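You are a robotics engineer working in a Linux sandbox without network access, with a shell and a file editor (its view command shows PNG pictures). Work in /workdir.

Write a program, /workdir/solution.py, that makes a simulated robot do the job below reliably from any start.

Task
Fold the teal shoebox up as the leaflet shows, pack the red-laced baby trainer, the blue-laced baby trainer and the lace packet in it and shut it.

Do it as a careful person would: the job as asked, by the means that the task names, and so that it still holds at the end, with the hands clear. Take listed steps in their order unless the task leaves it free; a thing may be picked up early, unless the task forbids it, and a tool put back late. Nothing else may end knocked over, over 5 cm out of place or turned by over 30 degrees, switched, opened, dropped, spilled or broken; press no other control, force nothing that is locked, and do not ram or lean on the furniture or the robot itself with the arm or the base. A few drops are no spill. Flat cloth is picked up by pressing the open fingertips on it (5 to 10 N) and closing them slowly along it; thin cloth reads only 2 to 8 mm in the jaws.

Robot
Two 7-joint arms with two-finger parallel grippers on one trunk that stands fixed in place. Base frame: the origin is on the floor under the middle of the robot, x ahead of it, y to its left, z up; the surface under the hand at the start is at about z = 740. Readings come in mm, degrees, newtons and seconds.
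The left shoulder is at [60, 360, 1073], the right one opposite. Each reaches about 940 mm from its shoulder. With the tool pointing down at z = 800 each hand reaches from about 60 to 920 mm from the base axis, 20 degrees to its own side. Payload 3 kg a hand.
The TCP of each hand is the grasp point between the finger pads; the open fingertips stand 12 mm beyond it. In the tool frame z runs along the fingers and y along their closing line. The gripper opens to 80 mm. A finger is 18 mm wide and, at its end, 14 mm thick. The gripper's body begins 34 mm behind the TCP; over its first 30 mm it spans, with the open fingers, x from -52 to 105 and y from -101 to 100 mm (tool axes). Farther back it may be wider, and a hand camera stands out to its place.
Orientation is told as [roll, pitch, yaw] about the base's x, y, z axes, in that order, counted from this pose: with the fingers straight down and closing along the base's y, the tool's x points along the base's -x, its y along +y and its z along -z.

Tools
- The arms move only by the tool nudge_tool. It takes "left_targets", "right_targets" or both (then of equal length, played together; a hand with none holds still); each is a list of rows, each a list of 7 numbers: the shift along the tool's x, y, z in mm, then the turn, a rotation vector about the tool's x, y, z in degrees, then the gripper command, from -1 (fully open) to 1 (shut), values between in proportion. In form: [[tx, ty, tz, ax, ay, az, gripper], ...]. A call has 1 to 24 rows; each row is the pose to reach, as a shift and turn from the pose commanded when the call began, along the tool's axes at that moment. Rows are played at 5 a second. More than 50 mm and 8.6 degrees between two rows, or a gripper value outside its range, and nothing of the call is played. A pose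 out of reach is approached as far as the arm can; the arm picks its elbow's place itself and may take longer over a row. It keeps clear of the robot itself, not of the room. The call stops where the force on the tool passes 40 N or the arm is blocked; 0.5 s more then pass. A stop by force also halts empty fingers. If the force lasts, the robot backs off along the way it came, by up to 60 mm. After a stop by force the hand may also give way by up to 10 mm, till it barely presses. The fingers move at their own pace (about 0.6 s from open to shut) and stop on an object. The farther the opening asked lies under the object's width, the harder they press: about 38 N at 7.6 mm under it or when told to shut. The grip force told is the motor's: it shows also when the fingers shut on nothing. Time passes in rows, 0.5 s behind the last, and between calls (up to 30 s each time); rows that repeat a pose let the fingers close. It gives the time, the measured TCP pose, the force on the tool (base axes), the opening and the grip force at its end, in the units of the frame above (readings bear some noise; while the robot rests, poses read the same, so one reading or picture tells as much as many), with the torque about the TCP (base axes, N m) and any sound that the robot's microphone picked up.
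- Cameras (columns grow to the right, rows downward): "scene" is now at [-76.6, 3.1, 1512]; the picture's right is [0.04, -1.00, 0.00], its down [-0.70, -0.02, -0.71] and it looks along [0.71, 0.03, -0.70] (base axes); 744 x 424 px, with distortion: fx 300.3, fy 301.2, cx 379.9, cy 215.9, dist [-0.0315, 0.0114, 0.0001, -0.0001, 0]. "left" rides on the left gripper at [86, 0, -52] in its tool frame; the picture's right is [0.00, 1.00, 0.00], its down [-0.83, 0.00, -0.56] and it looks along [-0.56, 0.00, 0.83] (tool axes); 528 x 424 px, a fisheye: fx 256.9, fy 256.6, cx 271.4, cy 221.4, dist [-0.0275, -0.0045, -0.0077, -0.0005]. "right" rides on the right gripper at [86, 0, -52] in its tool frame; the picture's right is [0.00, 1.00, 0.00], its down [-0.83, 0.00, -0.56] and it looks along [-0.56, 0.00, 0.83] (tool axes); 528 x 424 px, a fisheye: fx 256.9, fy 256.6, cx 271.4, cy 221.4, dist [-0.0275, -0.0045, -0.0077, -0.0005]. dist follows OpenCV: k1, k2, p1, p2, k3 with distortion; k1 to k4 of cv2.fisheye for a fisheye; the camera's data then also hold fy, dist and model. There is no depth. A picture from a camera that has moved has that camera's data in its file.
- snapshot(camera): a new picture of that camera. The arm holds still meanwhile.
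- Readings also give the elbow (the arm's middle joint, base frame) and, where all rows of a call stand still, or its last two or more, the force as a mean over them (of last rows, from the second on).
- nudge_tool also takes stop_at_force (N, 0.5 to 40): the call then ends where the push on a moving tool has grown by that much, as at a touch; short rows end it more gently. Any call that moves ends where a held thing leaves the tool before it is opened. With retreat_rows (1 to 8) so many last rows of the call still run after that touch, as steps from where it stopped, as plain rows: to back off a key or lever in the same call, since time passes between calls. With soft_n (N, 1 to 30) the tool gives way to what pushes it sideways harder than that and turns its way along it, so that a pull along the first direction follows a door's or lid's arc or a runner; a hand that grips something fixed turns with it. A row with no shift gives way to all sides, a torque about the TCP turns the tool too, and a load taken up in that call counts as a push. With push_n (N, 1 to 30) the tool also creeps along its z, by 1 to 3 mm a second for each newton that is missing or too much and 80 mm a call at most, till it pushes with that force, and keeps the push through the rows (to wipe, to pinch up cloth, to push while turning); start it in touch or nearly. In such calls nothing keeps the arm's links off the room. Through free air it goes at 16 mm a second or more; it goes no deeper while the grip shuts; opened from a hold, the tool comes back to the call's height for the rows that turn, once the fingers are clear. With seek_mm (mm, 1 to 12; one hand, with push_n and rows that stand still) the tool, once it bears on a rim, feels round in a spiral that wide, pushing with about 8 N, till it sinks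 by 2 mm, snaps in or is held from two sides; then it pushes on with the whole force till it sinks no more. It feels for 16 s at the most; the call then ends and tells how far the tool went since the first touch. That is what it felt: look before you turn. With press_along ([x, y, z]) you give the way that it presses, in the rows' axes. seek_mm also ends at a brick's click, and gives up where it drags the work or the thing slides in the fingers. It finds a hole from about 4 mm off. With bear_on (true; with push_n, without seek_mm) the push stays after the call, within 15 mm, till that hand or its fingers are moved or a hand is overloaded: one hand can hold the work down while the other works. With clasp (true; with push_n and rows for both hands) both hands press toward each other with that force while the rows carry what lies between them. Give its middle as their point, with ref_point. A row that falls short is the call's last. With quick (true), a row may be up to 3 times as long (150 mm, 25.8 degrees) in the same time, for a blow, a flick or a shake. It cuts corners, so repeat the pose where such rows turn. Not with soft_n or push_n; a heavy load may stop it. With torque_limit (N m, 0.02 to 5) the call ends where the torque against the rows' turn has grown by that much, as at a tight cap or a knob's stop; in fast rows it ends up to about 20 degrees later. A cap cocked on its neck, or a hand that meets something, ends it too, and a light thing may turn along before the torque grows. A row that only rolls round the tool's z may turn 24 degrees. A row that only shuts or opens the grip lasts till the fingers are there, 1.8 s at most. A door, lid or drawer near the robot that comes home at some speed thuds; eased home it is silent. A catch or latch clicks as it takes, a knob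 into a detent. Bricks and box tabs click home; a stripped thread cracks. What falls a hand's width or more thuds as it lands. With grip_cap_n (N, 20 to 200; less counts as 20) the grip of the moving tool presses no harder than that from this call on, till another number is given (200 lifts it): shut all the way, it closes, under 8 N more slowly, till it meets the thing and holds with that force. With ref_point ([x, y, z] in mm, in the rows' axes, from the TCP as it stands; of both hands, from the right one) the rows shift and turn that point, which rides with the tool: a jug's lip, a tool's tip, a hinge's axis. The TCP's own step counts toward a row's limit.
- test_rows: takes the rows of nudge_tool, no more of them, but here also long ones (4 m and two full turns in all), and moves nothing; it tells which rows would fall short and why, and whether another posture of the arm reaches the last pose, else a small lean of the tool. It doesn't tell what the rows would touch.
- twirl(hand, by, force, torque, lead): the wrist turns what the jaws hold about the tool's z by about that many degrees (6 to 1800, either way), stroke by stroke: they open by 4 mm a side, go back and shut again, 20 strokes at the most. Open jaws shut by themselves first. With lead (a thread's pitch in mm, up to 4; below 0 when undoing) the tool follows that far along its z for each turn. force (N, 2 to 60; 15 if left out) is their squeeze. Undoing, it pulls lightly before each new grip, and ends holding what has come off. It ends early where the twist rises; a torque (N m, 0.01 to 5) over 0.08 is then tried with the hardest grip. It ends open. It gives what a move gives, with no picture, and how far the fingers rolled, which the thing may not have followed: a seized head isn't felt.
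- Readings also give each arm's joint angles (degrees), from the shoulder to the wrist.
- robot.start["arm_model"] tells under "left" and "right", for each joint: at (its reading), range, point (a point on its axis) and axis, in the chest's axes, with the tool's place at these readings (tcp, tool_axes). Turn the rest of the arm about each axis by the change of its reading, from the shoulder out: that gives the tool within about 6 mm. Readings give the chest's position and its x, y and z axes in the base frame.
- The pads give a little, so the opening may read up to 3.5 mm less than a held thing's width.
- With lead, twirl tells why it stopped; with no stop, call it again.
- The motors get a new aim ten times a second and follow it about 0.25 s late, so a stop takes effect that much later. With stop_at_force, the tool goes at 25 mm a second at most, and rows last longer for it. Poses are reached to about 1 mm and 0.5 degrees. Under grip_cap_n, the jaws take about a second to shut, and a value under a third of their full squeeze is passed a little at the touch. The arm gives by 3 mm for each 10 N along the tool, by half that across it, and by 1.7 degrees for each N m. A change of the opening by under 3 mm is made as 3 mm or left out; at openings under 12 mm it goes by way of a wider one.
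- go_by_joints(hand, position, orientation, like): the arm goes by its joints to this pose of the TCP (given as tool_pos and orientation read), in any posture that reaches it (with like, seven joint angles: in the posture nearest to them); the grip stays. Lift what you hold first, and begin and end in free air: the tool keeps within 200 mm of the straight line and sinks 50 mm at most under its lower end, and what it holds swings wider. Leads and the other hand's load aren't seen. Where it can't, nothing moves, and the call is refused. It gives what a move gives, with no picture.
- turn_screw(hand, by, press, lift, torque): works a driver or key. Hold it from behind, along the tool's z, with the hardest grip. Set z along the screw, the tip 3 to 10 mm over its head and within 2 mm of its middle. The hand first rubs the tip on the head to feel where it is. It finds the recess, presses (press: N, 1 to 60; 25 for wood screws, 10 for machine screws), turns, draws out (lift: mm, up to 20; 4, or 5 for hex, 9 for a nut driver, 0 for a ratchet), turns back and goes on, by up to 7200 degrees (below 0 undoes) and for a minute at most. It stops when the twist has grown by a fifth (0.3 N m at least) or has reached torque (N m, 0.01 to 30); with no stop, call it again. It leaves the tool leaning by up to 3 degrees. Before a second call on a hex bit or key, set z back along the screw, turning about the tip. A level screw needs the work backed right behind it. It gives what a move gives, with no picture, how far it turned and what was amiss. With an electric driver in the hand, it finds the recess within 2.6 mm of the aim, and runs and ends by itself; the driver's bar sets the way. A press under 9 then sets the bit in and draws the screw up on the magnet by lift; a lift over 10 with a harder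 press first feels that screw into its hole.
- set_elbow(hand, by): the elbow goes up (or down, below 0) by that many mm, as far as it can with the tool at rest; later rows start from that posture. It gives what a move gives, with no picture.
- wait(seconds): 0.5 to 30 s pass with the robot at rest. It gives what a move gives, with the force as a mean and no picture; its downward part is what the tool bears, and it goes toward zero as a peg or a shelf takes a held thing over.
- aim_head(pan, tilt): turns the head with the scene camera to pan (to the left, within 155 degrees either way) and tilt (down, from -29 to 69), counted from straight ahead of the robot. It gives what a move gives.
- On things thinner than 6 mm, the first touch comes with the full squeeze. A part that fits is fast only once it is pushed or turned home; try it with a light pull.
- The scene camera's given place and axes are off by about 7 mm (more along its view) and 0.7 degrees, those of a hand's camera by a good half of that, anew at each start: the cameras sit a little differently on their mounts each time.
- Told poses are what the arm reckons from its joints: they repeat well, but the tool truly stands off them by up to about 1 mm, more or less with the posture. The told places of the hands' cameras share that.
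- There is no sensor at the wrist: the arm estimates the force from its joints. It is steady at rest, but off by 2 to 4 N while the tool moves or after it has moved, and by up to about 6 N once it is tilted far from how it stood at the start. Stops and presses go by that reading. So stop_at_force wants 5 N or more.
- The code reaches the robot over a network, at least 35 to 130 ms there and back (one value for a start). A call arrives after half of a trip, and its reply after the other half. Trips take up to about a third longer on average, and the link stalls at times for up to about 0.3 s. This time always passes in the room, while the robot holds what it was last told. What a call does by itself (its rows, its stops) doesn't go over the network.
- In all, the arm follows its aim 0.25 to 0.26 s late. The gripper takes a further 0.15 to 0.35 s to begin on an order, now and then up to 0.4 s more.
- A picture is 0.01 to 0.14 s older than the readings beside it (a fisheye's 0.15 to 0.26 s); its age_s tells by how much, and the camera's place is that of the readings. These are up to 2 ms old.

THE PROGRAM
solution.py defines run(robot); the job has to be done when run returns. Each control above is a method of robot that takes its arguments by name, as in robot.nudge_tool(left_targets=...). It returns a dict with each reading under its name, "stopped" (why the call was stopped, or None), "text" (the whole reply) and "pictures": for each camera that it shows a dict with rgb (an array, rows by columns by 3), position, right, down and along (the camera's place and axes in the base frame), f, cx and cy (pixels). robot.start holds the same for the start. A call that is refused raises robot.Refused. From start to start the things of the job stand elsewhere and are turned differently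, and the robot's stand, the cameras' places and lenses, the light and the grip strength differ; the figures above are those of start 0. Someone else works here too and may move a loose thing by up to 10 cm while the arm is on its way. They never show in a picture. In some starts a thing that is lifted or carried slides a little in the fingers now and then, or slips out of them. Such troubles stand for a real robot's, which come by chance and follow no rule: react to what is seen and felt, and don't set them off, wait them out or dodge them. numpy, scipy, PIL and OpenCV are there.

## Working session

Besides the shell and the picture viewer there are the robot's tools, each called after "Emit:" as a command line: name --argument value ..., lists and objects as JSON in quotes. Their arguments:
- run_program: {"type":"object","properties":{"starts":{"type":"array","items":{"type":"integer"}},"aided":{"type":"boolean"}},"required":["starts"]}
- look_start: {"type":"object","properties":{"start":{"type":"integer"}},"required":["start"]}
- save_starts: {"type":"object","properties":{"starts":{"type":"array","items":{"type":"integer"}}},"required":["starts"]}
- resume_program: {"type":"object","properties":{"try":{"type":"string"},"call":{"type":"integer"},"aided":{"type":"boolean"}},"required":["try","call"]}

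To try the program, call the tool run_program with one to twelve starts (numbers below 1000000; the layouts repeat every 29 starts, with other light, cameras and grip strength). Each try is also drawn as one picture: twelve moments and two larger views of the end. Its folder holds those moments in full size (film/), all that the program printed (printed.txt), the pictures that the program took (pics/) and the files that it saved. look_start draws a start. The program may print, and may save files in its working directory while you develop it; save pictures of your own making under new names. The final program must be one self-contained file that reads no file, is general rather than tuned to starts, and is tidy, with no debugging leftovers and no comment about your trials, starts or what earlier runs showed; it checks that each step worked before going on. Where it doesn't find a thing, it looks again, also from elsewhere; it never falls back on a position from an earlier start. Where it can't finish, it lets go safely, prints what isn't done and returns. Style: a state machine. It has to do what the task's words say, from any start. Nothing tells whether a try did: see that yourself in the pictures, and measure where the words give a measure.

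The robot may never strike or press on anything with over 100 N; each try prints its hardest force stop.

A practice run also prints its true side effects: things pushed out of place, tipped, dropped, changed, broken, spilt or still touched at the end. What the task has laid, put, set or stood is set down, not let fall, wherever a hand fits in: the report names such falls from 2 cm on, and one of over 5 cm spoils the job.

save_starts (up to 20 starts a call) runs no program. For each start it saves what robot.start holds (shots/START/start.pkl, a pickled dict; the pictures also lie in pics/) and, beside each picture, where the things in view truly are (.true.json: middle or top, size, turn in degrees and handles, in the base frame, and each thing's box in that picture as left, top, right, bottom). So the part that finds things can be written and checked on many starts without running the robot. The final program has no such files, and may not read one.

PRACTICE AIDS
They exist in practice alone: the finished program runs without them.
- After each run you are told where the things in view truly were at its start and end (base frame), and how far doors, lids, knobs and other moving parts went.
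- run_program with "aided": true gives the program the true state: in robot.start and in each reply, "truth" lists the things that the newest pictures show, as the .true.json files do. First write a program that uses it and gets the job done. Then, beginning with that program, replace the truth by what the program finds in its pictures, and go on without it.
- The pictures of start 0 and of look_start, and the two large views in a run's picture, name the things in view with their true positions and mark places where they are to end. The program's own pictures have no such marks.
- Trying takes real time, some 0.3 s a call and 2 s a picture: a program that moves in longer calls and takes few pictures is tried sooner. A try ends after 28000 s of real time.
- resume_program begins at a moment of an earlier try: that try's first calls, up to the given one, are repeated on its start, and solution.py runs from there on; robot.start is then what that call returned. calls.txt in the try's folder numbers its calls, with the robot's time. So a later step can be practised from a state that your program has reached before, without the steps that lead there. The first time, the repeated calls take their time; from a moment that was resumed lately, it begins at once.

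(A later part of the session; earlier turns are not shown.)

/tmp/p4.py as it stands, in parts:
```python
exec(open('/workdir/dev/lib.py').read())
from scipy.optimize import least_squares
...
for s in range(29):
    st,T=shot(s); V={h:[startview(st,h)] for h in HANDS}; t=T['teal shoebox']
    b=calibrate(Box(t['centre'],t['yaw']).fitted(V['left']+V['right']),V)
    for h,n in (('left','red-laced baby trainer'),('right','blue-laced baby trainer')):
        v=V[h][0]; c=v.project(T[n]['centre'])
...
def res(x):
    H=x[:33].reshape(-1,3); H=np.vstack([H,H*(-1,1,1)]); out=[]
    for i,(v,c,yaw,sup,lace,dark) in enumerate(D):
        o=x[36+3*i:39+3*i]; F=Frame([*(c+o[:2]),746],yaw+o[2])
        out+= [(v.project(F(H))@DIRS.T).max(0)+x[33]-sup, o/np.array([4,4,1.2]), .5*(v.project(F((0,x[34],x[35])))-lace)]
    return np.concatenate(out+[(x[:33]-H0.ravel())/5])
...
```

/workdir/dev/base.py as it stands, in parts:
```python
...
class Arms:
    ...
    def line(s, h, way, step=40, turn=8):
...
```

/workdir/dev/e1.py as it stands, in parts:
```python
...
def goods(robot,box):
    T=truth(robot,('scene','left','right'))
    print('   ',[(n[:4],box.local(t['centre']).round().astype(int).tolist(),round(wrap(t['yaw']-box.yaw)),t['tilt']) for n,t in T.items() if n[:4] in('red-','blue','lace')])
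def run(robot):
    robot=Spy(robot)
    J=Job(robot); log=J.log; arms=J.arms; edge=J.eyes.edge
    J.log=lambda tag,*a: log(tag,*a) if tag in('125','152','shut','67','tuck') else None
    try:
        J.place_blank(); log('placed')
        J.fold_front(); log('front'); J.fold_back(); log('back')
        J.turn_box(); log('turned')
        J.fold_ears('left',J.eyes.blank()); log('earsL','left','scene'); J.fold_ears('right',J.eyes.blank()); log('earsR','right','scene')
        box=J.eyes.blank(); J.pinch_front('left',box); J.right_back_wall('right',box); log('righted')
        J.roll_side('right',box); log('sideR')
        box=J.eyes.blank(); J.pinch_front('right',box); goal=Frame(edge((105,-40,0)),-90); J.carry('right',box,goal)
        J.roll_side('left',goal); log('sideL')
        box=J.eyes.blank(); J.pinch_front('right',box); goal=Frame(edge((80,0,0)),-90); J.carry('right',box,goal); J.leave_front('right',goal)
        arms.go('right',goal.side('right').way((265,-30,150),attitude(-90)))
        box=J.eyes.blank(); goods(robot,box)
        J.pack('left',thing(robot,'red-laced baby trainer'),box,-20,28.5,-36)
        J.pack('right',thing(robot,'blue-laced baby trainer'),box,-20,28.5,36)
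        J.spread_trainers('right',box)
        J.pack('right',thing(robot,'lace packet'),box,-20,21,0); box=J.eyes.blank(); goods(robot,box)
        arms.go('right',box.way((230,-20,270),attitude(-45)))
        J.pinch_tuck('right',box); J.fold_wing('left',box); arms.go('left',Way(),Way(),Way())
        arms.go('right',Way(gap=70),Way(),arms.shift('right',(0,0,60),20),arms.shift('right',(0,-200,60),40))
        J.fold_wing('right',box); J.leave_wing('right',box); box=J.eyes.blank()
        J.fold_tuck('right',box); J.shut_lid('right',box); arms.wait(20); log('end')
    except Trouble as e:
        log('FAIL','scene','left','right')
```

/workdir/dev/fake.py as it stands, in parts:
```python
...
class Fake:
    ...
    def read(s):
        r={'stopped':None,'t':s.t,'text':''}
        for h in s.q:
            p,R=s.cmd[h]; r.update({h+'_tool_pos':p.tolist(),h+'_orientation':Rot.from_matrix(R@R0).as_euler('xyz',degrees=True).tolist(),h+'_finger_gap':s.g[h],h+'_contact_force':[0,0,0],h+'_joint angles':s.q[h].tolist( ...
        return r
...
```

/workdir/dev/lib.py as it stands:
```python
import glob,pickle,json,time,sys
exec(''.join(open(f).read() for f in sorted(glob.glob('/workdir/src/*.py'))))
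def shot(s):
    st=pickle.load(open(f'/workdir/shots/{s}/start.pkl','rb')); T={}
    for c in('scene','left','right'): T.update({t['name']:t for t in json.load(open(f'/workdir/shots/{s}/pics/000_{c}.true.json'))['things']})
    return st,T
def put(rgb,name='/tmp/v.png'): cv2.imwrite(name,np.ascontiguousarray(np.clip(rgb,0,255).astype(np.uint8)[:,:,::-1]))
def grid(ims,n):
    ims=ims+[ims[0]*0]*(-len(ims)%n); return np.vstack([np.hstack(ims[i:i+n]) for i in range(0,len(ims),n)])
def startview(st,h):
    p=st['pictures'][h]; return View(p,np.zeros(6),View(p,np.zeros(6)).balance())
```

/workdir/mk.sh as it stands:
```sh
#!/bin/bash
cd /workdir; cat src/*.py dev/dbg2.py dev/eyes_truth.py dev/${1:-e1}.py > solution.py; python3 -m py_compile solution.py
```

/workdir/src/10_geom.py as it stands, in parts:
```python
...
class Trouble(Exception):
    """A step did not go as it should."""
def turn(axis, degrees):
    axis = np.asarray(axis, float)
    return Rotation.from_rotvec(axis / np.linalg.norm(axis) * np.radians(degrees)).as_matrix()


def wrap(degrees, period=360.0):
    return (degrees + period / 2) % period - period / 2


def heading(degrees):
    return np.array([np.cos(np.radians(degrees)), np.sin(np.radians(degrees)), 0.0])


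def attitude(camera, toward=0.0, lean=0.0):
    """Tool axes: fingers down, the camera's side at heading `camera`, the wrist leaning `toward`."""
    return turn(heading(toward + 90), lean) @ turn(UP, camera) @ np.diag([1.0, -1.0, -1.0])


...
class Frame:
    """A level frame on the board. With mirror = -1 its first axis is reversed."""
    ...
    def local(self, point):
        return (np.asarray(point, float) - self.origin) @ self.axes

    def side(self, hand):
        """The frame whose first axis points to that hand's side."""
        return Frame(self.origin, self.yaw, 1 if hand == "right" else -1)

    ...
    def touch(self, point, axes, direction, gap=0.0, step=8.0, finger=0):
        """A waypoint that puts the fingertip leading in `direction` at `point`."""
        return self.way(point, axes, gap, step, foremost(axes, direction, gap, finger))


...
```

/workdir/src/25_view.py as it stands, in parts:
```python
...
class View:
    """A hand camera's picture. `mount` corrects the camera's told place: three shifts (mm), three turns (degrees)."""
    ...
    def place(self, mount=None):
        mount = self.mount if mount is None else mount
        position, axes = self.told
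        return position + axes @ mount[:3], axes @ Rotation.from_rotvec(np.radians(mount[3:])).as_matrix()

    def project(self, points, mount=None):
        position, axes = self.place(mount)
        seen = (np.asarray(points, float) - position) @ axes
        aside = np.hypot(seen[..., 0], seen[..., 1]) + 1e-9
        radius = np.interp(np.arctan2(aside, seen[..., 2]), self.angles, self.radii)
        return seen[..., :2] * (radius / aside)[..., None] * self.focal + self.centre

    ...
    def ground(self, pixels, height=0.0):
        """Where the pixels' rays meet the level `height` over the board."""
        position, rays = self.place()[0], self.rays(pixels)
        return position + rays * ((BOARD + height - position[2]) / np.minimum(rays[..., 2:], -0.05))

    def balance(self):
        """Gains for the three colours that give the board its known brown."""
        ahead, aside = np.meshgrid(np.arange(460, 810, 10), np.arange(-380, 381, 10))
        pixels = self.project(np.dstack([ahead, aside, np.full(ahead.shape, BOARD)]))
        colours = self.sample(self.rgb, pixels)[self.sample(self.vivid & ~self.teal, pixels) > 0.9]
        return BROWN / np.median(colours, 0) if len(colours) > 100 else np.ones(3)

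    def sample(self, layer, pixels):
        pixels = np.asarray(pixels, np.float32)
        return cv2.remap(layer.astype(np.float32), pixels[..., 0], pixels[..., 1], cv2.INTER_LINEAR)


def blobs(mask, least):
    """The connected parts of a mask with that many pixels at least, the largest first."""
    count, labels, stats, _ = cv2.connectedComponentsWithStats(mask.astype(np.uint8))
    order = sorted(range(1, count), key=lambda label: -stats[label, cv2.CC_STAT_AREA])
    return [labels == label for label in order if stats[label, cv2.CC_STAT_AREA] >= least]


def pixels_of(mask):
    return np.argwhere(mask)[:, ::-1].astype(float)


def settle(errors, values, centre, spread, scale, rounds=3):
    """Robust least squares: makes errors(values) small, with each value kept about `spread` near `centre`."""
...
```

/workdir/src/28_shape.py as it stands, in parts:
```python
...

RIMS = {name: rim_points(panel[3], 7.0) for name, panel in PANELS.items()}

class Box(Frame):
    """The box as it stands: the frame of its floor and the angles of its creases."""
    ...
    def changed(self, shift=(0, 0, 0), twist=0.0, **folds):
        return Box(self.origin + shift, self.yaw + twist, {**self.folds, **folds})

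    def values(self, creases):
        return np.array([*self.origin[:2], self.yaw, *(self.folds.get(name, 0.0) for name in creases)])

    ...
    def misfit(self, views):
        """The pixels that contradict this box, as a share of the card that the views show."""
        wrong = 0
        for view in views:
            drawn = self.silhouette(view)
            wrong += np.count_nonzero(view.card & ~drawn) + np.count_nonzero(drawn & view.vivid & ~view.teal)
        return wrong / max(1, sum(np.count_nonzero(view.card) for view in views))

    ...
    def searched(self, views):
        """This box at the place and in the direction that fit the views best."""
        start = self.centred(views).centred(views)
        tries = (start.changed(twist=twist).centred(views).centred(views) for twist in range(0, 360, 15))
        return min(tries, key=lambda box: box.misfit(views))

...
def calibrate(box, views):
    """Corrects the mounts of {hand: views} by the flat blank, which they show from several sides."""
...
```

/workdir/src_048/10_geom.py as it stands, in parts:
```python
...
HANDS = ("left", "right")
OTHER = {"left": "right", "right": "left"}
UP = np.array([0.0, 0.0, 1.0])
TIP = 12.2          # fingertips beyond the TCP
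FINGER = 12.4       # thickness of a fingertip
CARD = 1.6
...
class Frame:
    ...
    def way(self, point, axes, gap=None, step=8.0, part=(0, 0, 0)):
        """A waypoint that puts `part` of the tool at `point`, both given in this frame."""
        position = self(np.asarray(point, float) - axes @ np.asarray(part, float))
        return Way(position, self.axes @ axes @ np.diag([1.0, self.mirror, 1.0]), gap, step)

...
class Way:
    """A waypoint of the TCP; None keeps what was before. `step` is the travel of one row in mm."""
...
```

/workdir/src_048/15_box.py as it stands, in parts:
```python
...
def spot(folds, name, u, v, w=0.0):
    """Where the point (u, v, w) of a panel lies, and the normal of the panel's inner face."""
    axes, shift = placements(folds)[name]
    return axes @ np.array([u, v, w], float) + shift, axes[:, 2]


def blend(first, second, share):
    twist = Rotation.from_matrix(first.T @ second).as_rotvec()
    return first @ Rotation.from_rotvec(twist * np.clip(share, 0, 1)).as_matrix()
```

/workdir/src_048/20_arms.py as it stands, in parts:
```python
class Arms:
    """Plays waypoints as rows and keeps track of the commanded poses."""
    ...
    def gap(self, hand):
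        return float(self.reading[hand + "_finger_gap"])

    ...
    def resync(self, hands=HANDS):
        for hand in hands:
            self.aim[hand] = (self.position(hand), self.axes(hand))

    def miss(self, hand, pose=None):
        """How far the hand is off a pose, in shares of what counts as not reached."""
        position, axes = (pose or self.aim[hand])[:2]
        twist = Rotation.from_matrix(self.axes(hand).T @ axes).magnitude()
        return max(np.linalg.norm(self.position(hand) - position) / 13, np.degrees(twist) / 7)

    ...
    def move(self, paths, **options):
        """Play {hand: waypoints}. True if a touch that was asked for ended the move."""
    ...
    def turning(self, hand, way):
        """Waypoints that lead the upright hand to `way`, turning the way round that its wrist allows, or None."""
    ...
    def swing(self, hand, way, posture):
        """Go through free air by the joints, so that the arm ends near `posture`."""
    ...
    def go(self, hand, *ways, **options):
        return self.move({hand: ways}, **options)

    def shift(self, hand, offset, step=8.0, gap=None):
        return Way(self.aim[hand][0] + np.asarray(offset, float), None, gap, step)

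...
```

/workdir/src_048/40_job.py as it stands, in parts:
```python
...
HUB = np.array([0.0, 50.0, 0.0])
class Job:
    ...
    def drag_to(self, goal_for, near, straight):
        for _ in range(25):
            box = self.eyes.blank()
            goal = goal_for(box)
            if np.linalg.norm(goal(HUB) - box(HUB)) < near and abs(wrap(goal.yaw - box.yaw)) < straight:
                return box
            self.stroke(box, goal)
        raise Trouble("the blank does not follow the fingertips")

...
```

```bash
cd /workdir && sed -i 's/+x\[33\]-sup/-0.3-sup/' /tmp/p4.py && python3 /tmp/p4.py && cat > src/29_goods.py <<'E'


def both_sides(points):
    return np.array([(sign * u, v, w) for u, v, w in points for sign in (1, -1)], float)


RED, BLUE, PACKET = "red-laced trainer", "blue-laced trainer", "lace packet"
TRAINER_HULL = both_sides([(5, 50, 10), (15.5, 42, 12), (20.5, 25, 9), (13.5, -42, 11), (6, -49.5, 11), (6.5, 49, 15),
                           (19.5, 30, 17), (6, 0, 35), (11, -19, 35), (13.5, -42.5, 34), (7.5, -48.5, 35.5)])
PACKET_HULL = both_sides([(15, v, w) for v in (-37.5, 37.5) for w in (0, 18)])
LACES = np.array([0, 6.5, 32.5])
COMPASS = np.array([heading(angle)[:2] for angle in range(0, 360, 12)])


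class Good(Frame):
    """A thing to pack, its second axis along it (to a trainer's toe), upright or rolled on its side."""

    def __init__(self, name, origin, yaw, roll=0):
        super().__init__((origin[0], origin[1], BOARD), yaw)
        self.name, self.roll = name, roll
        self.hull = PACKET_HULL if name == PACKET else TRAINER_HULL
        self.size = np.array((30, 75, 18) if name == PACKET else (44, 105, 39), float)
        self.misfit = 0.0

    def points(self, own=None):
        """Where the corners of its hull lie, or other points of its own."""
        centred = (self.hull if own is None else own) - UP * self.size[2] / 2
        return self(centred @ turn((0, 1, 0), self.roll).T + UP * self.size[0 if self.roll else 2] / 2)

    def fitted(self, view, patch):
        """This thing, moved on the board till its hull fits the patch of the picture."""
        def errors(values):
            good = Good(self.name, values[:2], values[2], self.roll)
            return np.r_[patch.errors(view.project(good.points())),
                         [] if patch.laces is None else view.project(good.points(LACES)) - patch.laces]

        start = np.array([*self.origin[:2], self.yaw])
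        values = settle(errors, start, start, np.array([50.0, 50, 60]), 3.0, 7)
        good = Good(self.name, values[:2], values[2], self.roll)
        good.misfit = np.mean(abs(errors(values))) * np.linalg.norm(view.place()[0] - good.origin) / view.focal[0]
        return good


class Patch:
    """The pixels of one of the goods."""

    def __init__(self, view, mask, trainer):
        self.pixels = pixels_of(mask)
        self.extent = (self.pixels @ COMPASS.T).max(0) + 0.3
        self.area = cv2.fillConvexPoly(np.zeros(mask.shape, np.uint8), cv2.convexHull(np.int32(self.pixels)), 1) > 0
        self.name, self.laces = PACKET, None
        if trainer:
            laces = {RED: view.red & self.area, BLUE: view.blue & self.area}
            name = max(laces, key=lambda key: laces[key].sum())
            shown = laces[name].sum() > 0.02 * self.area.sum()
            self.name, self.laces = (name, pixels_of(laces[name]).mean(0)) if shown else (None, None)

    def errors(self, corners):
        return (corners @ COMPASS.T).max(0) - self.extent

    def good(self, view):
        """The thing on the board that explains these pixels best."""
        spread = view.ground(self.pixels, 15)[:, :2]
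        long = np.linalg.eigh(np.cov(spread.T))[1][:, 1]
        yaw = np.degrees(np.arctan2(long[1], long[0])) - 90
        tries = [Good(self.name, spread.mean(0), yaw + twist, roll).fitted(view, self)
                 for twist in (0, 180) for roll in (0, 90, -90)]
        return min(tries, key=lambda good: good.misfit + 0.3 * bool(good.roll))


def patches(view):
    """The patches that have the colours of the goods."""
    def parts(mask):
        return blobs(cv2.morphologyEx(np.uint8(mask), cv2.MORPH_CLOSE, np.ones((3, 3))), 100)

    trainers = [Patch(view, mask, True) for mask in parts(view.yellow)]
    laces = sum((patch.area for patch in trainers), np.zeros(view.red.shape)) > 0
    return trainers + [Patch(view, mask, False) for mask in parts(view.red) if laces[mask].mean() < 0.5]
E
cat > /tmp/p5.py <<'E'
exec(open('/workdir/dev/lib.py').read())
N={RED:'red-laced baby trainer',BLUE:'blue-laced baby trainer',PACKET:'lace packet'}
for s in range(29):
    st,T=shot(s); V={h:[startview(st,h)] for h in HANDS}; t=T['teal shoebox']; o=[]; t0=time.time()
    b=calibrate(Box(t['centre'],t['yaw']).fitted(V['left']+V['right']),V)
    for h in HANDS:
        v=V[h][0]
        for p in patches(v):
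            g=v.ground(p.pixels.mean(0),15)
            if not(380<g[0]<900 and abs(g[1])<490): continue
            g=p.good(v); k=min(N,key=lambda n:np.linalg.norm(g.origin[:2]-T[N[n]]['centre'][:2])); t=T[N[k]]
            d=np.linalg.norm(g.origin[:2]-t['centre'][:2]); a=wrap(g.yaw-t['yaw'],180 if k==PACKET else 360)
            if d>7 or abs(a)>6 or g.name!=k or g.roll or g.misfit>1.2: o.append(f"{h[0]}:{k[:3]}/{str(g.name)[:3]} d{d:.0f} a{a:.0f} r{g.roll} m{g.misfit:.1f} n{len(p.pixels)}")
    print(s,'%.1f'%(time.time()-t0),*o,sep=' | ')
E
python3 /tmp/p5.py
```

```text
[[5.5, 50.1, 11.2], [15.8, 42.1, 13.2], [20.5, 25.7, 9.8], [13.6, -42.3, 11.2], [6.2, -49.5, 11.1], [5.7, 49.7, 14.9], [20.6, 26.9, 16.3], [6.1, -0.1, 36.0], [12.2, -19.9, 33.9], [13.8, -43.1, 33.6], [7.7, -48.6, 35.6]] [-2.00979498e+04  6.38706289e+00  3.28507581e+01] 0.47906598885329715 [0.92656245 0.88516934 1.48266716] [-0.26741463 -0.18059644 -0.09488061]
0 | 0.2 | r:blu/Non d3 a2 r0 m0.5 n854 | r:red/Non d3 a2 r0 m0.9 n168
1 | 0.2 | l:blu/Non d1 a2 r0 m0.9 n415 | r:red/Non d3 a-0 r0 m0.9 n316
2 | 0.2 | l:blu/Non d2 a3 r-90 m1.0 n445 | r:red/Non d4 a-3 r0 m1.0 n343
3 | 0.2 | l:blu/Non d5 a1 r0 m0.9 n304 | r:red/Non d3 a1 r0 m1.1 n340 | r:lac/lac d4 a-1 r0 m1.4 n1289
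4 | 0.2 | l:blu/Non d4 a1 r0 m0.9 n404
5 | 0.2 | l:lac/lac d9 a-3 r-90 m2.6 n501 | r:red/Non d4 a175 r0 m2.1 n258
6 | 0.2 | l:blu/Non d3 a4 r0 m0.8 n440 | l:lac/Non d211 a-20 r0 m14.0 n102 | l:lac/lac d4 a-2 r0 m2.8 n300 | r:lac/Non d198 a-68 r0 m9.0 n594 | r:red/Non d5 a-3 r0 m1.3 n320
7 | 0.2 | l:blu/Non d4 a3 r0 m1.0 n425 | l:lac/lac d7 a-9 r0 m2.2 n320 | r:red/red d7 a178 r90 m1.9 n240
8 | 0.2 | l:blu/Non d4 a-0 r0 m2.4 n301 | l:lac/lac d1 a-3 r0 m1.8 n386 | r:red/Non d6 a-1 r0 m1.0 n403
9 | 0.2 | l:lac/lac d2 a-8 r0 m2.5 n530 | r:lac/Non d306 a-27 r90 m26.2 n121
10 | 0.2 | l:blu/Non d6 a1 r0 m0.6 n467 | l:lac/lac d17 a-29 r0 m3.6 n239 | r:red/Non d3 a-168 r-90 m1.7 n251
11 | 0.2 | l:blu/Non d1 a2 r0 m0.8 n421 | l:lac/Non d319 a25 r0 m7.9 n177 | r:red/Non d5 a1 r0 m1.0 n195 | r:lac/Non d265 a7 r90 m17.2 n183
12 | 0.2 | l:blu/Non d2 a4 r0 m1.0 n361 | r:red/Non d4 a-5 r0 m2.0 n329
13 | 0.2
14 | 0.2 | r:red/Non d2 a-0 r0 m0.7 n399
15 | 0.2 | l:blu/Non d3 a7 r0 m1.2 n327 | r:red/Non d4 a-1 r0 m1.2 n254
16 | 0.2 | l:blu/Non d5 a5 r0 m0.8 n374 | l:lac/Non d236 a-4 r0 m4.2 n284
17 | 0.2 | l:blu/Non d7 a4 r0 m0.7 n433 | r:red/Non d7 a6 r0 m2.4 n244
18 | 0.2 | l:blu/Non d5 a0 r0 m2.0 n240 | l:lac/lac d4 a-4 r0 m2.1 n357 | r:red/Non d7 a4 r0 m1.2 n281
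19 | 0.2 | l:blu/blu d4 a1 r0 m1.7 n237 | l:lac/Non d305 a-38 r0 m6.6 n189 | r:red/Non d4 a-0 r0 m0.8 n336 | r:lac/Non d295 a-21 r0 m21.6 n106
20 | 0.2 | l:blu/Non d2 a1 r0 m0.7 n454 | l:lac/lac d4 a-6 r0 m2.1 n326 | r:red/Non d1 a15 r0 m2.3 n264
21 | 0.2 | l:red/red d2 a-2 r0 m2.3 n573 | l:blu/Non d2 a-168 r-90 m1.0 n249 | l:lac/lac d2 a2 r0 m1.3 n418 | r:red/red d4 a2 r0 m1.5 n278 | r:lac/lac d22 a-39 r-90 m9.7 n759
22 | 0.2 | l:blu/Non d2 a3 r0 m0.5 n402 | l:lac/lac d16 a38 r0 m5.0 n226 | r:red/Non d1 a-6 r0 m0.9 n360
23 | 0.2 | l:blu/Non d3 a1 r0 m1.2 n199 | l:lac/lac d2 a-1 r0 m1.7 n220 | r:red/Non d16 a-61 r0 m4.6 n148 | r:lac/lac d3 a0 r0 m1.2 n2277
24 | 0.2 | l:blu/Non d4 a2 r0 m1.2 n381 | l:lac/lac d16 a7 r0 m6.5 n122 | r:red/Non d2 a0 r0 m0.7 n349
25 | 0.2 | l:blu/Non d2 a2 r0 m1.0 n339 | r:red/Non d4 a2 r0 m0.9 n256
26 | 0.2 | l:blu/Non d3 a6 r0 m1.3 n331 | r:blu/Non d2 a2 r0 m1.0 n558 | r:red/Non d2 a-5 r0 m1.2 n321
27 | 0.2 | l:red/red d7 a-3 r0 m0.6 n1175 | l:blu/Non d8 a4 r0 m0.7 n472 | r:lac/lac d12 a-18 r90 m3.4 n1446
28 | 0.2 | l:blu/Non d1 a3 r0 m0.7 n633 | l:lac/lac d2 a-8 r0 m2.7 n490 | r:red/red d3 a-3 r0 m1.7 n199
```

```bash
cd /workdir && python3 - <<'E'
s=open('src/29_goods.py').read()
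s=s.replace("0.02 * self.area.sum()","0.01 * self.area.sum()")
s=s.replace('''    def fitted(self, view, patch):''','''    def corners(self):
        """Its hull together with its footprint."""
        return self.points(np.vstack([self.hull, self.hull * (1, 1, 0)]))

    def fitted(self, view, patch):''')
open('src/29_goods.py','w').write(s)
E
cat > src/30_eyes.py <<'E'


def front_edge(views):
    """The frame of the board's front edge: where, going ahead, the brown begins."""
    ahead, aside = np.meshgrid(np.arange(280.0, 580), np.arange(-300.0, 301, 10))
    step = np.r_[np.ones(8), 0, -np.ones(8)] / 8
    points = []
    for view in views:
        pixels = view.project(np.dstack([ahead, aside, np.full(ahead.shape, BOARD)]))
        plain = view.sample(~(view.teal | view.red | view.yellow) & (view.rgb.sum(2) > 40), pixels) > 0.99
        plain = cv2.erode(np.uint8(plain), np.ones((1, 25)), borderValue=0)
        rise = cv2.filter2D(view.sample(view.brownness, pixels), -1, -step[None]) * plain
        points += [(ahead[row, line.argmax()], aside[row, 0]) for row, line in enumerate(rise) if line.max() > 0.04]
    if len(points) < 30:
        raise Trouble("the board's edge is not to be seen")
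    x, y = np.array(points).T
    start = np.array([max(x, key=lambda each: np.sum(abs(x - each) < 5)), 0.0])
    at, yaw = settle(lambda line: line[0] - np.radians(line[1]) * y - x, start, start, np.array([20.0, 2]), 1.5, 8)
    return Frame((at, 0, BOARD), yaw)


class Eyes:
    """Finds the box and the goods with the two hand cameras."""

    def __init__(self, robot, arms):
        self.robot, self.arms = robot, arms
        self.mounts = {hand: np.zeros(6) for hand in HANDS}
        self.gains = {hand: View(robot.start["pictures"][hand], self.mounts[hand]).balance() for hand in HANDS}
        self.edge = None

    def view(self, hand):
        return View(self.robot.snapshot(camera=hand)["pictures"][hand], self.mounts[hand], self.gains[hand])

    def views_over(self, point, aside=140, camera=0, hands=HANDS):
        """Pictures from high over both sides of a point, the cameras outward (0) or turned to the robot (-90)."""
        arms, frame = self.arms, Frame((np.clip(point[0], 420, 680), np.clip(point[1], -160, 160), BOARD), -90)
        ways = {hand: frame.side(hand).way((aside, 0, 265), attitude(camera), 80) for hand in hands}
        for hand in sorted(hands, key=lambda hand: frame.side(hand).axes[:, 0] @ (arms.aim[hand][0] - ways[hand].position)):
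            if arms.miss(hand, (ways[hand].position, ways[hand].axes)) > 1 or arms.opening[hand] < 80:
                arms.swing(hand, ways[hand], (20, 5, 0, 135, 10, 45, -60 - camera))
        return [self.view(hand) for hand in hands]

    def survey(self):
        """Find the flat blank, calibrate the cameras on it and find the board's edge."""
        for mount in self.mounts.values():
            mount[:] = 0
        views = [self.view(hand) for hand in HANDS]
        box = Box((560, 0), 0).searched(views).fitted(views)
        middle = box(HUB) if box.misfit(views) < 0.4 else box.origin * 0 + (560, 0, 0)
        pairs = [self.views_over((min(middle[0], 600), middle[1]), camera=camera) for camera in (-70, 70, 0)]
        views = sum(pairs, [])
        box = calibrate(box.searched(views).fitted(views), dict(zip(HANDS, zip(*pairs))))
        if box.misfit(views) > 0.08:
            raise Trouble("the flat blank is not to be seen")
        self.edge = front_edge(views)
        return box

    @staticmethod
    def best(guesses, views):
        """The guess, fitted to the views, that explains them best. Creases at 90 degrees count as locked."""
        def fit(box):
            return box.fitted(views, [name for name, angle in box.folds.items() if angle != 90])

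        fits = [fit(guess) for guess in guesses]
        if min(box.misfit(views) for box in fits) > 0.1:
            fits += [fit(start) for guess in guesses for start in (guess.centred(views), guess.searched(views))]
        return min(fits, key=lambda box: box.misfit(views))

    def box(self, *guesses, hands=HANDS):
        """The box in one of the guessed shapes; where it is not seen well, from nearer and from other sides."""
        middle = guesses[0].middle()
        for aside, camera in ((140, 0), (140, 0), (170, -60), (170, 50)):
            views = self.views_over(middle, aside, camera, hands)
            box = self.best(guesses, views)
            moved, middle = np.linalg.norm(box.middle() - middle), box.middle()
            if box.misfit(views) < 0.25 and moved < 50:
                return box
        raise Trouble("the box is not to be seen in the shape it should have")

    def on_board(self, view):
        """The goods that a view shows on the board."""
        near = [patch for patch in patches(view)
                if np.all(abs(self.edge.local(view.ground(patch.pixels.mean(0), 15))[:2] - (225, 0)) < (260, 520))]
        return [good for good in (patch.good(view) for patch in near) if good.misfit < 4]

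    def goods(self, aside=290, ahead=150, camera=-90):
        """The goods on the board, each as the nearer camera sees it."""
        seen = [(np.linalg.norm(view.place()[0] - good.origin) * (1 + good.misfit), good)
                for view in self.views_over(self.edge((ahead, 0, 0)), aside, camera) for good in self.on_board(view)]
        found = []
        for _, good in sorted(seen, key=lambda pair: pair[0]):
            if all(np.linalg.norm(good.origin - other.origin) > 35 for other in found):
                found.append(good)
        return found

    def again(self, hand, good):
        """The same thing as that hand's camera sees it now, or None."""
        names = (PACKET,) if good.name == PACKET else (good.name, None)
        seen = [each for each in self.on_board(self.view(hand))
                if each.name in names and np.linalg.norm(each.origin - good.origin) < 150]
        return min(seen, key=lambda each: np.linalg.norm(each.origin - good.origin), default=None)

    def held(self, hand, good, grip):
        """The corners of a held thing in the tool's frame, and its tilt in degrees; `grip` is the pose it was taken in."""
        view, position, axes = self.view(hand), self.arms.position(hand), self.arms.axes(hand)
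        hull, corners = ((points - grip.position) @ grip.axes for points in (good.points(), good.corners()))

        def slid(points, values):
            return points @ turn((0, 1, 0), values[2]).T + (values[0], 0, values[1])

        def drawn(values):
            return view.project(position + slid(hull, values) @ axes.T)

        own = cv2.fillConvexPoly(np.zeros(view.red.shape, np.uint8), cv2.convexHull(np.int32(drawn(np.zeros(3)))), 1) > 0
        parts = [part for part in blobs(view.red if good.name == PACKET else view.yellow, 200) if own[part].mean() > 0.3]
        if not parts:
            raise Trouble(f"the {good.name} is not in the fingers")
        patch = Patch(view, sum(parts) > 0, False)
        values = settle(lambda values: patch.errors(drawn(values)), np.zeros(3), np.zeros(3), np.array([6.0, 4, 8]), 4.0, 8)
        return slid(corners, values), values[2]

    def packed(self, hand, box):
        """The names of the goods that this camera sees wholly within the box's opening."""
        view = self.view(hand)
        return [patch.name for patch in patches(view)
                if np.all(abs(box.local(view.ground(patch.pixels, 58))[:, :2]) < (84, 61))]
E
python3 - <<'E'
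s=open('/workdir/src/28_shape.py').read()
s=s.replace('''    def values(self, creases):''','''    def middle(self):
        return self.origin if self.folds.get("back", 0) > 45 else self(HUB)

    def values(self, creases):''')
s=s.replace('''RIMS = {''','''HUB = np.array([0.0, 50.0, 0.0])        # the middle of the flat blank
RIMS = {''')
open('/workdir/src/28_shape.py','w').write(s)
s=open('/workdir/src/30_eyes.py').read()
s=s.replace("box.origin * 0 + (560, 0, 0)","(560, 0)")
s=s.replace("""step = np.r_[np.ones(8), 0, -np.ones(8)] / 8""","""step = np.r_[-np.ones(8), 0, np.ones(8)] / 8""").replace("-step[None]","step[None]")
open('/workdir/src/30_eyes.py','w').write(s)
E
cat > src/40_moves.py <<'E'


DRAG_SPOTS = [(176, 0), (-176, 0), (40, -84), (-40, -84), (30, 248), (-30, 248),
              (101, 175), (-101, 175), (108, -80), (-108, -80)]
DOWN = attitude(-90)


class Moves:
    """The hands' moves on the box. Points are given in its frame, mirrored for the left hand where they use side()."""

    def __init__(self, arms):
        self.arms = arms

    def press(self, hand, box, point, axes, posture, gap=0.0):
        """Hold the card down with the fingertips."""
        arms, point = self.arms, np.array([*point, CARD])
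        arms.swing(hand, box.touch(point + 110 * UP, axes, -UP, gap, 40), posture)
        arms.go(hand, box.touch(point + 6 * UP, axes, -UP, gap, 22), box.touch(point - 3 * UP, axes, -UP, gap, 4))
        self.bear(hand, 25)

    def bear(self, hand, force):
        """Sink the hand, which is about in touch, till it bears down with that force."""
        arms = self.arms
        for _ in range(4):
            lacking = force - arms.force(hand)[2]
            if abs(lacking) < 3:
                return
            arms.go(hand, arms.shift(hand, -UP * np.clip(lacking / 4.5, -3, 3.5)))

    def let_go(self, hand, box, away):
        arms = self.arms
        arms.go(hand, arms.shift(hand, 12 * UP), arms.shift(hand, box.axes @ away, 35))

    def stroke(self, box, goal, edge):
        """One drag of the flat blank toward `goal`, with a fingertip of each hand pressed on it."""
        arms = self.arms
        spots = [box((u, v, 0)) for u, v in DRAG_SPOTS]
        twist, travel = wrap(goal.yaw - box.yaw), goal(HUB) - box(HUB)

        def slide(point, share):
            """The blank follows the fingertips by about 72 %."""
            arm = point - box(HUB)
            return (turn(UP, twist * share) @ arm - arm + travel * share) / 0.72

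        share = min(1.0, 65 / max(np.linalg.norm(slide(point, 0.1)) * 10 for point in spots))
        spots = [p for p in spots if min(edge.local(p + k * slide(p, share))[0] for k in (0, 0.9)) > 15]
        ends = {"left": max(spots, key=lambda p: p[1]), "right": min(spots, key=lambda p: p[1])}
        drags = {hand: slide(point, share) for hand, point in ends.items()}
        starts = {hand: ends[hand] - 0.15 * drags[hand] + (CARD + TIP) * UP for hand in HANDS}
        facing = {"left": attitude(145), "right": attitude(215)}
        arms.move({hand: [Way(starts[hand] + 70 * UP, facing[hand], 0), Way(starts[hand] + 4 * UP, step=20),
                          Way(starts[hand] - 2 * UP, step=3)] for hand in HANDS})
        arms.move({hand: [arms.shift(hand, drags[hand], np.linalg.norm(drags[hand]) / 8 + 0.01), Way()] for hand in HANDS},
                  push_n=8)
        arms.move({hand: [arms.shift(hand, 12 * UP, 4), arms.shift(hand, 210 * UP, 45, 80), Way()] for hand in HANDS})
        arms.resync()

    def fold_front(self, box):
        """Hook the front wall's end, which juts over the table's edge, and bend the wall well past upright."""
        arms = self.arms
        hook, push = attitude(-90, -90, 30), attitude(-90, -90, 25)
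        under = (0, 0.7, 0.7)
        arms.swing("right", box.touch((-80, -130, 70), hook, under), (25, 0, 0, 158, 82, 24, -136))
        self.press("left", box, (25, 20), attitude(70, 70, 24), (-20, 45, 55, 128, -30, 22, -60))

        def along(angle):
            point, normal = spot({"front": angle}, "front", -66, -100)
            return box.touch(point, blend(hook, push, (angle - 50) / 40), normal)

        lift = [box.touch(spot({"front": angle}, "front", -80, -113)[0] + (0, 7, -12), hook, under, step=6)
                for angle in range(0, 61, 10)]
        arms.go("right", box.touch((-80, -130, 10), hook, under, step=25), box.touch((-80, -130, -17), hook, under),
                box.touch((-80, -106, -17), hook, under, step=5), *lift, *map(along, (*range(70, 121, 10), 125)))
        arms.go("right", *map(along, range(115, 59, -10)), box.touch((-66, -115, 40), push, (0, 1, 0)),
                box.way((0, -170, 150), push, step=30))
        self.let_go("left", box, (40, 150, 150))

    def fold_back(self, box):
        """Hook the tuck's jutting corner, swing the lid over and bend the back wall till it stays upright."""
        arms = self.arms

        def at(u, v, w, lean, step=10.0):
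            return box.touch((u, v, w), attitude(90, 90, lean), (0, -0.7, 0.7), step=step)

        def along(angle):
            point, normal = spot({"back": angle}, "back", np.interp(angle, (95, 130), (50, 20)), 102)
            return box.touch(point, attitude(90, 90, np.interp(angle, (95, 120), (42, 25))), normal)

        arms.swing("left", at(-73, 295, 70, 30, 40), (11, -3, 0, 163, 67, 30, -139))
        self.press("right", box, (186, 0), attitude(0, 0, 20), (7, 49, 27, 80, -11, 72, -146), gap=60)
        arms.go("left", at(-73, 292, 10, 30, 25), at(-73, 292, -17, 30), at(-73, 266, -17, 30, 5), at(-73, 263, 15, 35, 6),
                at(-68, 250, 45, 52))
        arms.go("left", at(-35, 243, 62, 50), at(0, 235, 76, 55), at(55, 212, 98, 65), at(55, 182, 108, 69),
                at(55, 146, 112, 70), at(55, 100, 90, 63), at(55, 72, 66, 52), along(95),
                *map(along, (*range(105, 146, 10), 152)))
        for _ in range(6):
            above = arms.position("left")[2] - along(160).position[2]
            if above < 0.7 or arms.force("left")[2] > 28:
                break
            arms.go("left", arms.shift("left", -UP * min(3, 1.5 * above)))
        arms.go("left", *map(along, range(150, 89, -10)), at(50, 95, 52, 45), at(50, 160, 130, 30, 30),
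                at(50, 230, 220, 10, 40))
        self.let_go("right", box, (30, -120, 200))

    @staticmethod
    def holding(box, hand, lift=0.0, gap=0.0, step=8.0, out=0.0, roll=0.0):
        """The pose in which that hand pinches the front wall near its own end; `roll` tips the box over that end."""
        tip, pivot = turn((0, 1, 0), roll), np.array([85.5, 0, 0])
        point = pivot + tip @ (np.array([55, -56 - out, 43 + lift]) - pivot)
        return box.side(hand).way(point, tip @ attitude(0, 0, 26), gap, step)

    def pinch_front(self, hand, box):
        arms = self.arms
        posture = (30, 30, 0, 120, 15, 48, -160) if box.yaw > -45 else (35, 10, -8, 143, 62, 30, -100)
        arms.swing(hand, self.holding(box, hand, 90, 60, 40, 45), posture)
        arms.go(hand, self.holding(box, hand, 35, 60, 25, 18), self.holding(box, hand, -4, 60, 10, 14),
                self.holding(box, hand, 0, 14, 3, 1), self.holding(box, hand), Way(), Way(), grip_cap_n=200)
        if not 0.6 < arms.gap(hand) < 6:
            raise Trouble("the front wall is not between the fingers")

    def leave_front(self, hand, box):
        self.arms.go(hand, self.holding(box, hand, 0, 56, 8, 10), Way(), self.holding(box, hand, 40, 56, 15, 16),
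                     box.side(hand).way((200, -90, 190), attitude(0), 56, 40))

    def carry(self, box, goal):
        """Slide the box by its front wall."""
        travel, twist = goal.origin - box.origin, wrap(goal.yaw - box.yaw)
        self.arms.go("left", Way(np.array([goal.origin[0], max(box.origin[1], goal.origin[1]) + 260, BOARD + 265])))
        self.pinch_front("right", box)
        self.arms.go("right", *(self.holding(Frame(box.origin + travel * min(1, 2 * share), box.yaw + twist * share),
                                             "right", step=14) for share in np.linspace(0, 1, 13)[1:]))
        self.leave_front("right", goal)

    def slide(self, hand, box, goal):
        """Slide the folded box by the top of a side wall, over what is packed in it."""
        def at(frame, w, gap, step):
            return frame.side(hand).way((83, -20, w), DOWN, gap, step)

        self.arms.go(OTHER[hand], goal.side(OTHER[hand]).way((280, 0, 265), attitude(0), step=40))
        self.arms.go(hand, box.side(hand).way((200, -40, 265), DOWN, step=40), box.side(hand).way((200, -40, 110), DOWN, 30, 40),
                     at(box, 85, 30, 25), at(box, 53, 30, 10), at(box, 53, 0, 10), Way(), Way(), grip_cap_n=200)
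        self.arms.go(hand, at(goal, 53, 0, 10), Way(), Way(gap=30), Way(), at(goal, 85, 30, 12),
                     goal.side(hand).way((230, -40, 160), DOWN, step=40))

    def fold_ears(self, hand, box):
        """Sweep the back ear round with one finger; sweep the front ear round and squeeze it on its wall."""
        arms, side, holder = self.arms, box.side(hand), OTHER[hand]

        def tip(u, v, w, camera, lean, gap, step=8.0, toward=0):
            return side.way((u, v, w), attitude(camera, toward, lean), gap, step, (0, -gap / 2, TIP))

        arms.swing(hand, tip(200, 88, 110, 0, 32, 80, toward=-18), (-5, 15, 12, 135, 58, 40, -125))
        self.press(holder, box.side(holder), (184, 0), attitude(0, 0, 6), (0, 20, 25, 128, -10, 30, -65), gap=60)
        arms.go(hand, tip(175, 88, 36, 0, 32, 80, 25, -18), tip(128, 86, 30, 0, 32, 80, 10, -18),
                tip(129, 70, 15, 0, 29, 80), tip(127, 46, 14, 0, 29, 80), tip(117, 30, 15, -10, 29, 60))
        arms.go(hand, tip(105, 21, 17, -40, 26, 50), tip(92, 19, 20, -70, 18, 50), tip(74, 20, 22, -85, 8, 50),
                tip(56, 29, 21, -90, 0, 50), tip(49, 46, 21, -90, 0, 50))
        arms.go(hand, tip(46, 26, 22, -90, 0, 50), tip(42, 6, 26, -90, 0, 50), tip(45, -20, 85, -90, 0, 50, 20),
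                tip(120, -80, 90, -40, 15, 70, 30), tip(134, -115, 75, 0, 30, 70, 30), tip(132, -112, 18, 0, 30, 70, 20),
                tip(126, -56, 18, 0, 30, 70))
        arms.go(hand, tip(114, -38, 18, 0, 30, 70), tip(96, -28, 22, 0, 25, 70), tip(77, -26, 26, 0, 18, 55),
                tip(60, -31, 27, 0, 12, 45))
        arms.go(hand, tip(56, -42, 26, 0, 12, 28, 4), tip(55, -52, 24, 0, 12, 14, 4), tip(55, -56, 24, 0, 12, 6, 3), Way())
        arms.go(hand, tip(54, -45, 24, 0, 12, 50), Way(), tip(50, -45, 85, 0, 12, 50, 15), tip(200, -40, 170, 0, 20, 50, 40))
        self.let_go(holder, box.side(holder), (40, -30, 170))

    def right_back_wall(self, hand, box):
        """Stand the back wall up by pushing the lid's wing from behind."""
        arms, side = self.arms, box.side(hand)

        def tip(u, v, w, step=10.0):
            return side.way((u, v, w), attitude(0, 0, 33), 0, step, (0, 0, TIP))

        arms.swing(hand, tip(200, 160, 130), (-5, 15, 12, 135, 58, 40, -125))
        arms.go(hand, tip(112, 150, 108, 20), tip(112, 110, 115), tip(112, 58, 116))
        arms.go(hand, tip(112, 115, 116), tip(200, 115, 130, 25))

    def roll_side(self, hand, box):
        """With the box tipped by the other hand, hook the side flap, raise it and roll it over the ears."""
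        arms, side, holder = self.arms, box.side(hand), OTHER[hand]

        def lower(u, w, step=8.0):
            return side.way((u, 0, w), attitude(-90, 0, 35), 80, step, (0, -40, TIP))

        def upper(u, w, step=8.0):
            return side.way((u, 0, w), attitude(-90, 0, 25), 48, step, (0, 24 + FINGER, TIP))

        def over(outer, inner, lean, gap, step=8.0):
            point, normal = spot({"Rout": outer, "Rtop": inner / 2, "Rin": inner / 2}, "Rin", 185.7, 0)
            return side.touch(point, attitude(-90, 0, lean), normal, gap, step, 1)

        arms.swing(hand, lower(270, 130), (-20, 12, 38, 143, 48, 34, -42))
        arms.go(holder, self.holding(box, holder, roll=10, step=2))
        arms.go(hand, lower(228, 50, 25), lower(222, 23), lower(190, 23))
        arms.move({holder: [self.holding(box, holder, step=1)], hand: [lower(184, 27, 1.5)]})
        arms.go(hand, lower(172, 48), lower(155, 66), lower(120, 88), lower(79, 90), lower(52, 78))
        arms.go(hand, lower(79, 92, 15), lower(120, 92, 15), lower(160, 92, 15), lower(185, 125, 20),
                upper(185, 130, 25), upper(175, 75, 20))
        arms.go(hand, upper(135, 82), over(60, 38, 25, 48), over(75, 50, 25, 48), over(90, 70, 25, 48))
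        arms.go(hand, over(91, 90, 25, 48), over(91, 110, 22, 46), over(90, 125, 17, 40, 3), over(90, 140, 12, 32, 3))

    def lock_side(self, hand, box):
        """Squeeze the double wall between the jaws, rising so that its tabs clear the floor, and press it till they click."""
        arms, side = self.arms, box.side(hand)
        arms.clicks = 0
        arms.go(hand, side.way((75, 0, 36), attitude(-90, 0, 4), 26, 2), side.way((75, 0, 29), DOWN, 26, 2), Way(),
                grip_cap_n=200)
        arms.go(hand, side.way((79, 0, 30), DOWN, 18, 4), side.way((82, 0, 31), DOWN, 10, 3), side.way((83, 0, 32), DOWN, 0, 2),
                Way(), Way(), Way())
        for _ in range(3):
            if arms.gap(hand) > 9:
                arms.go(hand, arms.shift(hand, 2.5 * UP, gap=0), Way(), Way())
        if arms.gap(hand) > 9:
            raise Trouble("the inner wall is not down")
        arms.go(hand, Way(gap=24), Way(), side.way((83, 0, 82), DOWN, 24, 15))
        if arms.clicks < 2:
            arms.go(hand, Way(gap=0), Way(), side.way((82, 0, 71), DOWN, 0, 3))
            for force in (9, 14, 19):
                if arms.clicks < 2:
                    self.bear(hand, force)
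        arms.go(hand, side.way((83, 0, 90), DOWN, step=10), side.way((230, -40, 180), attitude(-60), step=40))
        if arms.clicks < 2:
            raise Trouble("the tabs have not clicked")

    def spread_trainers(self, hand, box):
        """Make room for the packet by opening the jaws between the trainers."""
        arms, side = self.arms, box.side(hand)
        arms.go(hand, side.way((200, -40, 265), DOWN, 0, 40), side.way((200, -40, 110), DOWN, 0, 40),
                box.way((0, -12, 110), DOWN, 0, 30), box.way((0, -12, 55), DOWN, 0, 15), grip_cap_n=200)
        if arms.go(hand, box.way((0, -12, 31), DOWN, 0, 4), stop_at_force=10):
            raise Trouble("there is no room between the trainers")
        arms.go(hand, *(Way(gap=gap) for gap in range(8, 41, 4)), Way(), Way(), Way(gap=25), Way())
        arms.go(hand, box.way((0, -12, 110), DOWN, step=14), side.way((230, -40, 160), DOWN, step=40))

    def pinch_tuck(self, hand, box):
        arms, side, axes = self.arms, box.side(hand), attitude(0, 0, 12)
        top = spot(box.folds, "tuck", 0, 264)[0]
        arms.swing(hand, side.way((15, top[1], 270), axes, 70), (25, 5, -5, 135, 10, 45, -60))
        arms.go(hand, side.way(top, axes, 70, 15), side.way((0, 56, 208), axes, 0, 3), Way(), Way(), Way(), grip_cap_n=200)
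        if not 0.6 < arms.gap(hand) < 6:
            raise Trouble("the tuck is not between the fingers")

    def leave_tuck(self, hand):
        arms = self.arms
        arms.go(hand, Way(gap=70), Way(), arms.shift(hand, 60 * UP, 20))

    def fold_wing(self, hand, box):
        """Sweep the wing round with one finger and squeeze it flat on the lid. The hand keeps its hold."""
        arms, side, axes = self.arms, box.side(hand), attitude(0, 0, 70)

        def along(angle, gap=80):
            point, normal = spot({"back": 90, "Rwing": angle}, "Rwing", 78.5 + np.interp(angle, (90, 150), (38, 34)), 165)
            return side.touch(point, axes, normal, gap, 10, 1)

        arms.go(hand, side.way((240, 90, 265), attitude(0), step=40))
        arms.swing(hand, side.way((210, 130, 150), axes, 80), (-20, 35, 35, 120, 70, 70, -120))
        arms.go(hand, side.way((125, 130, 112), axes, 80, 25), *map(along, range(0, 151, 15)))
        arms.go(hand, along(158, 50), side.way((58, 58, 112), axes, 22, 5), side.way((56, 55, 112), axes, 0, 3),
                Way(), Way(), Way(), grip_cap_n=200)
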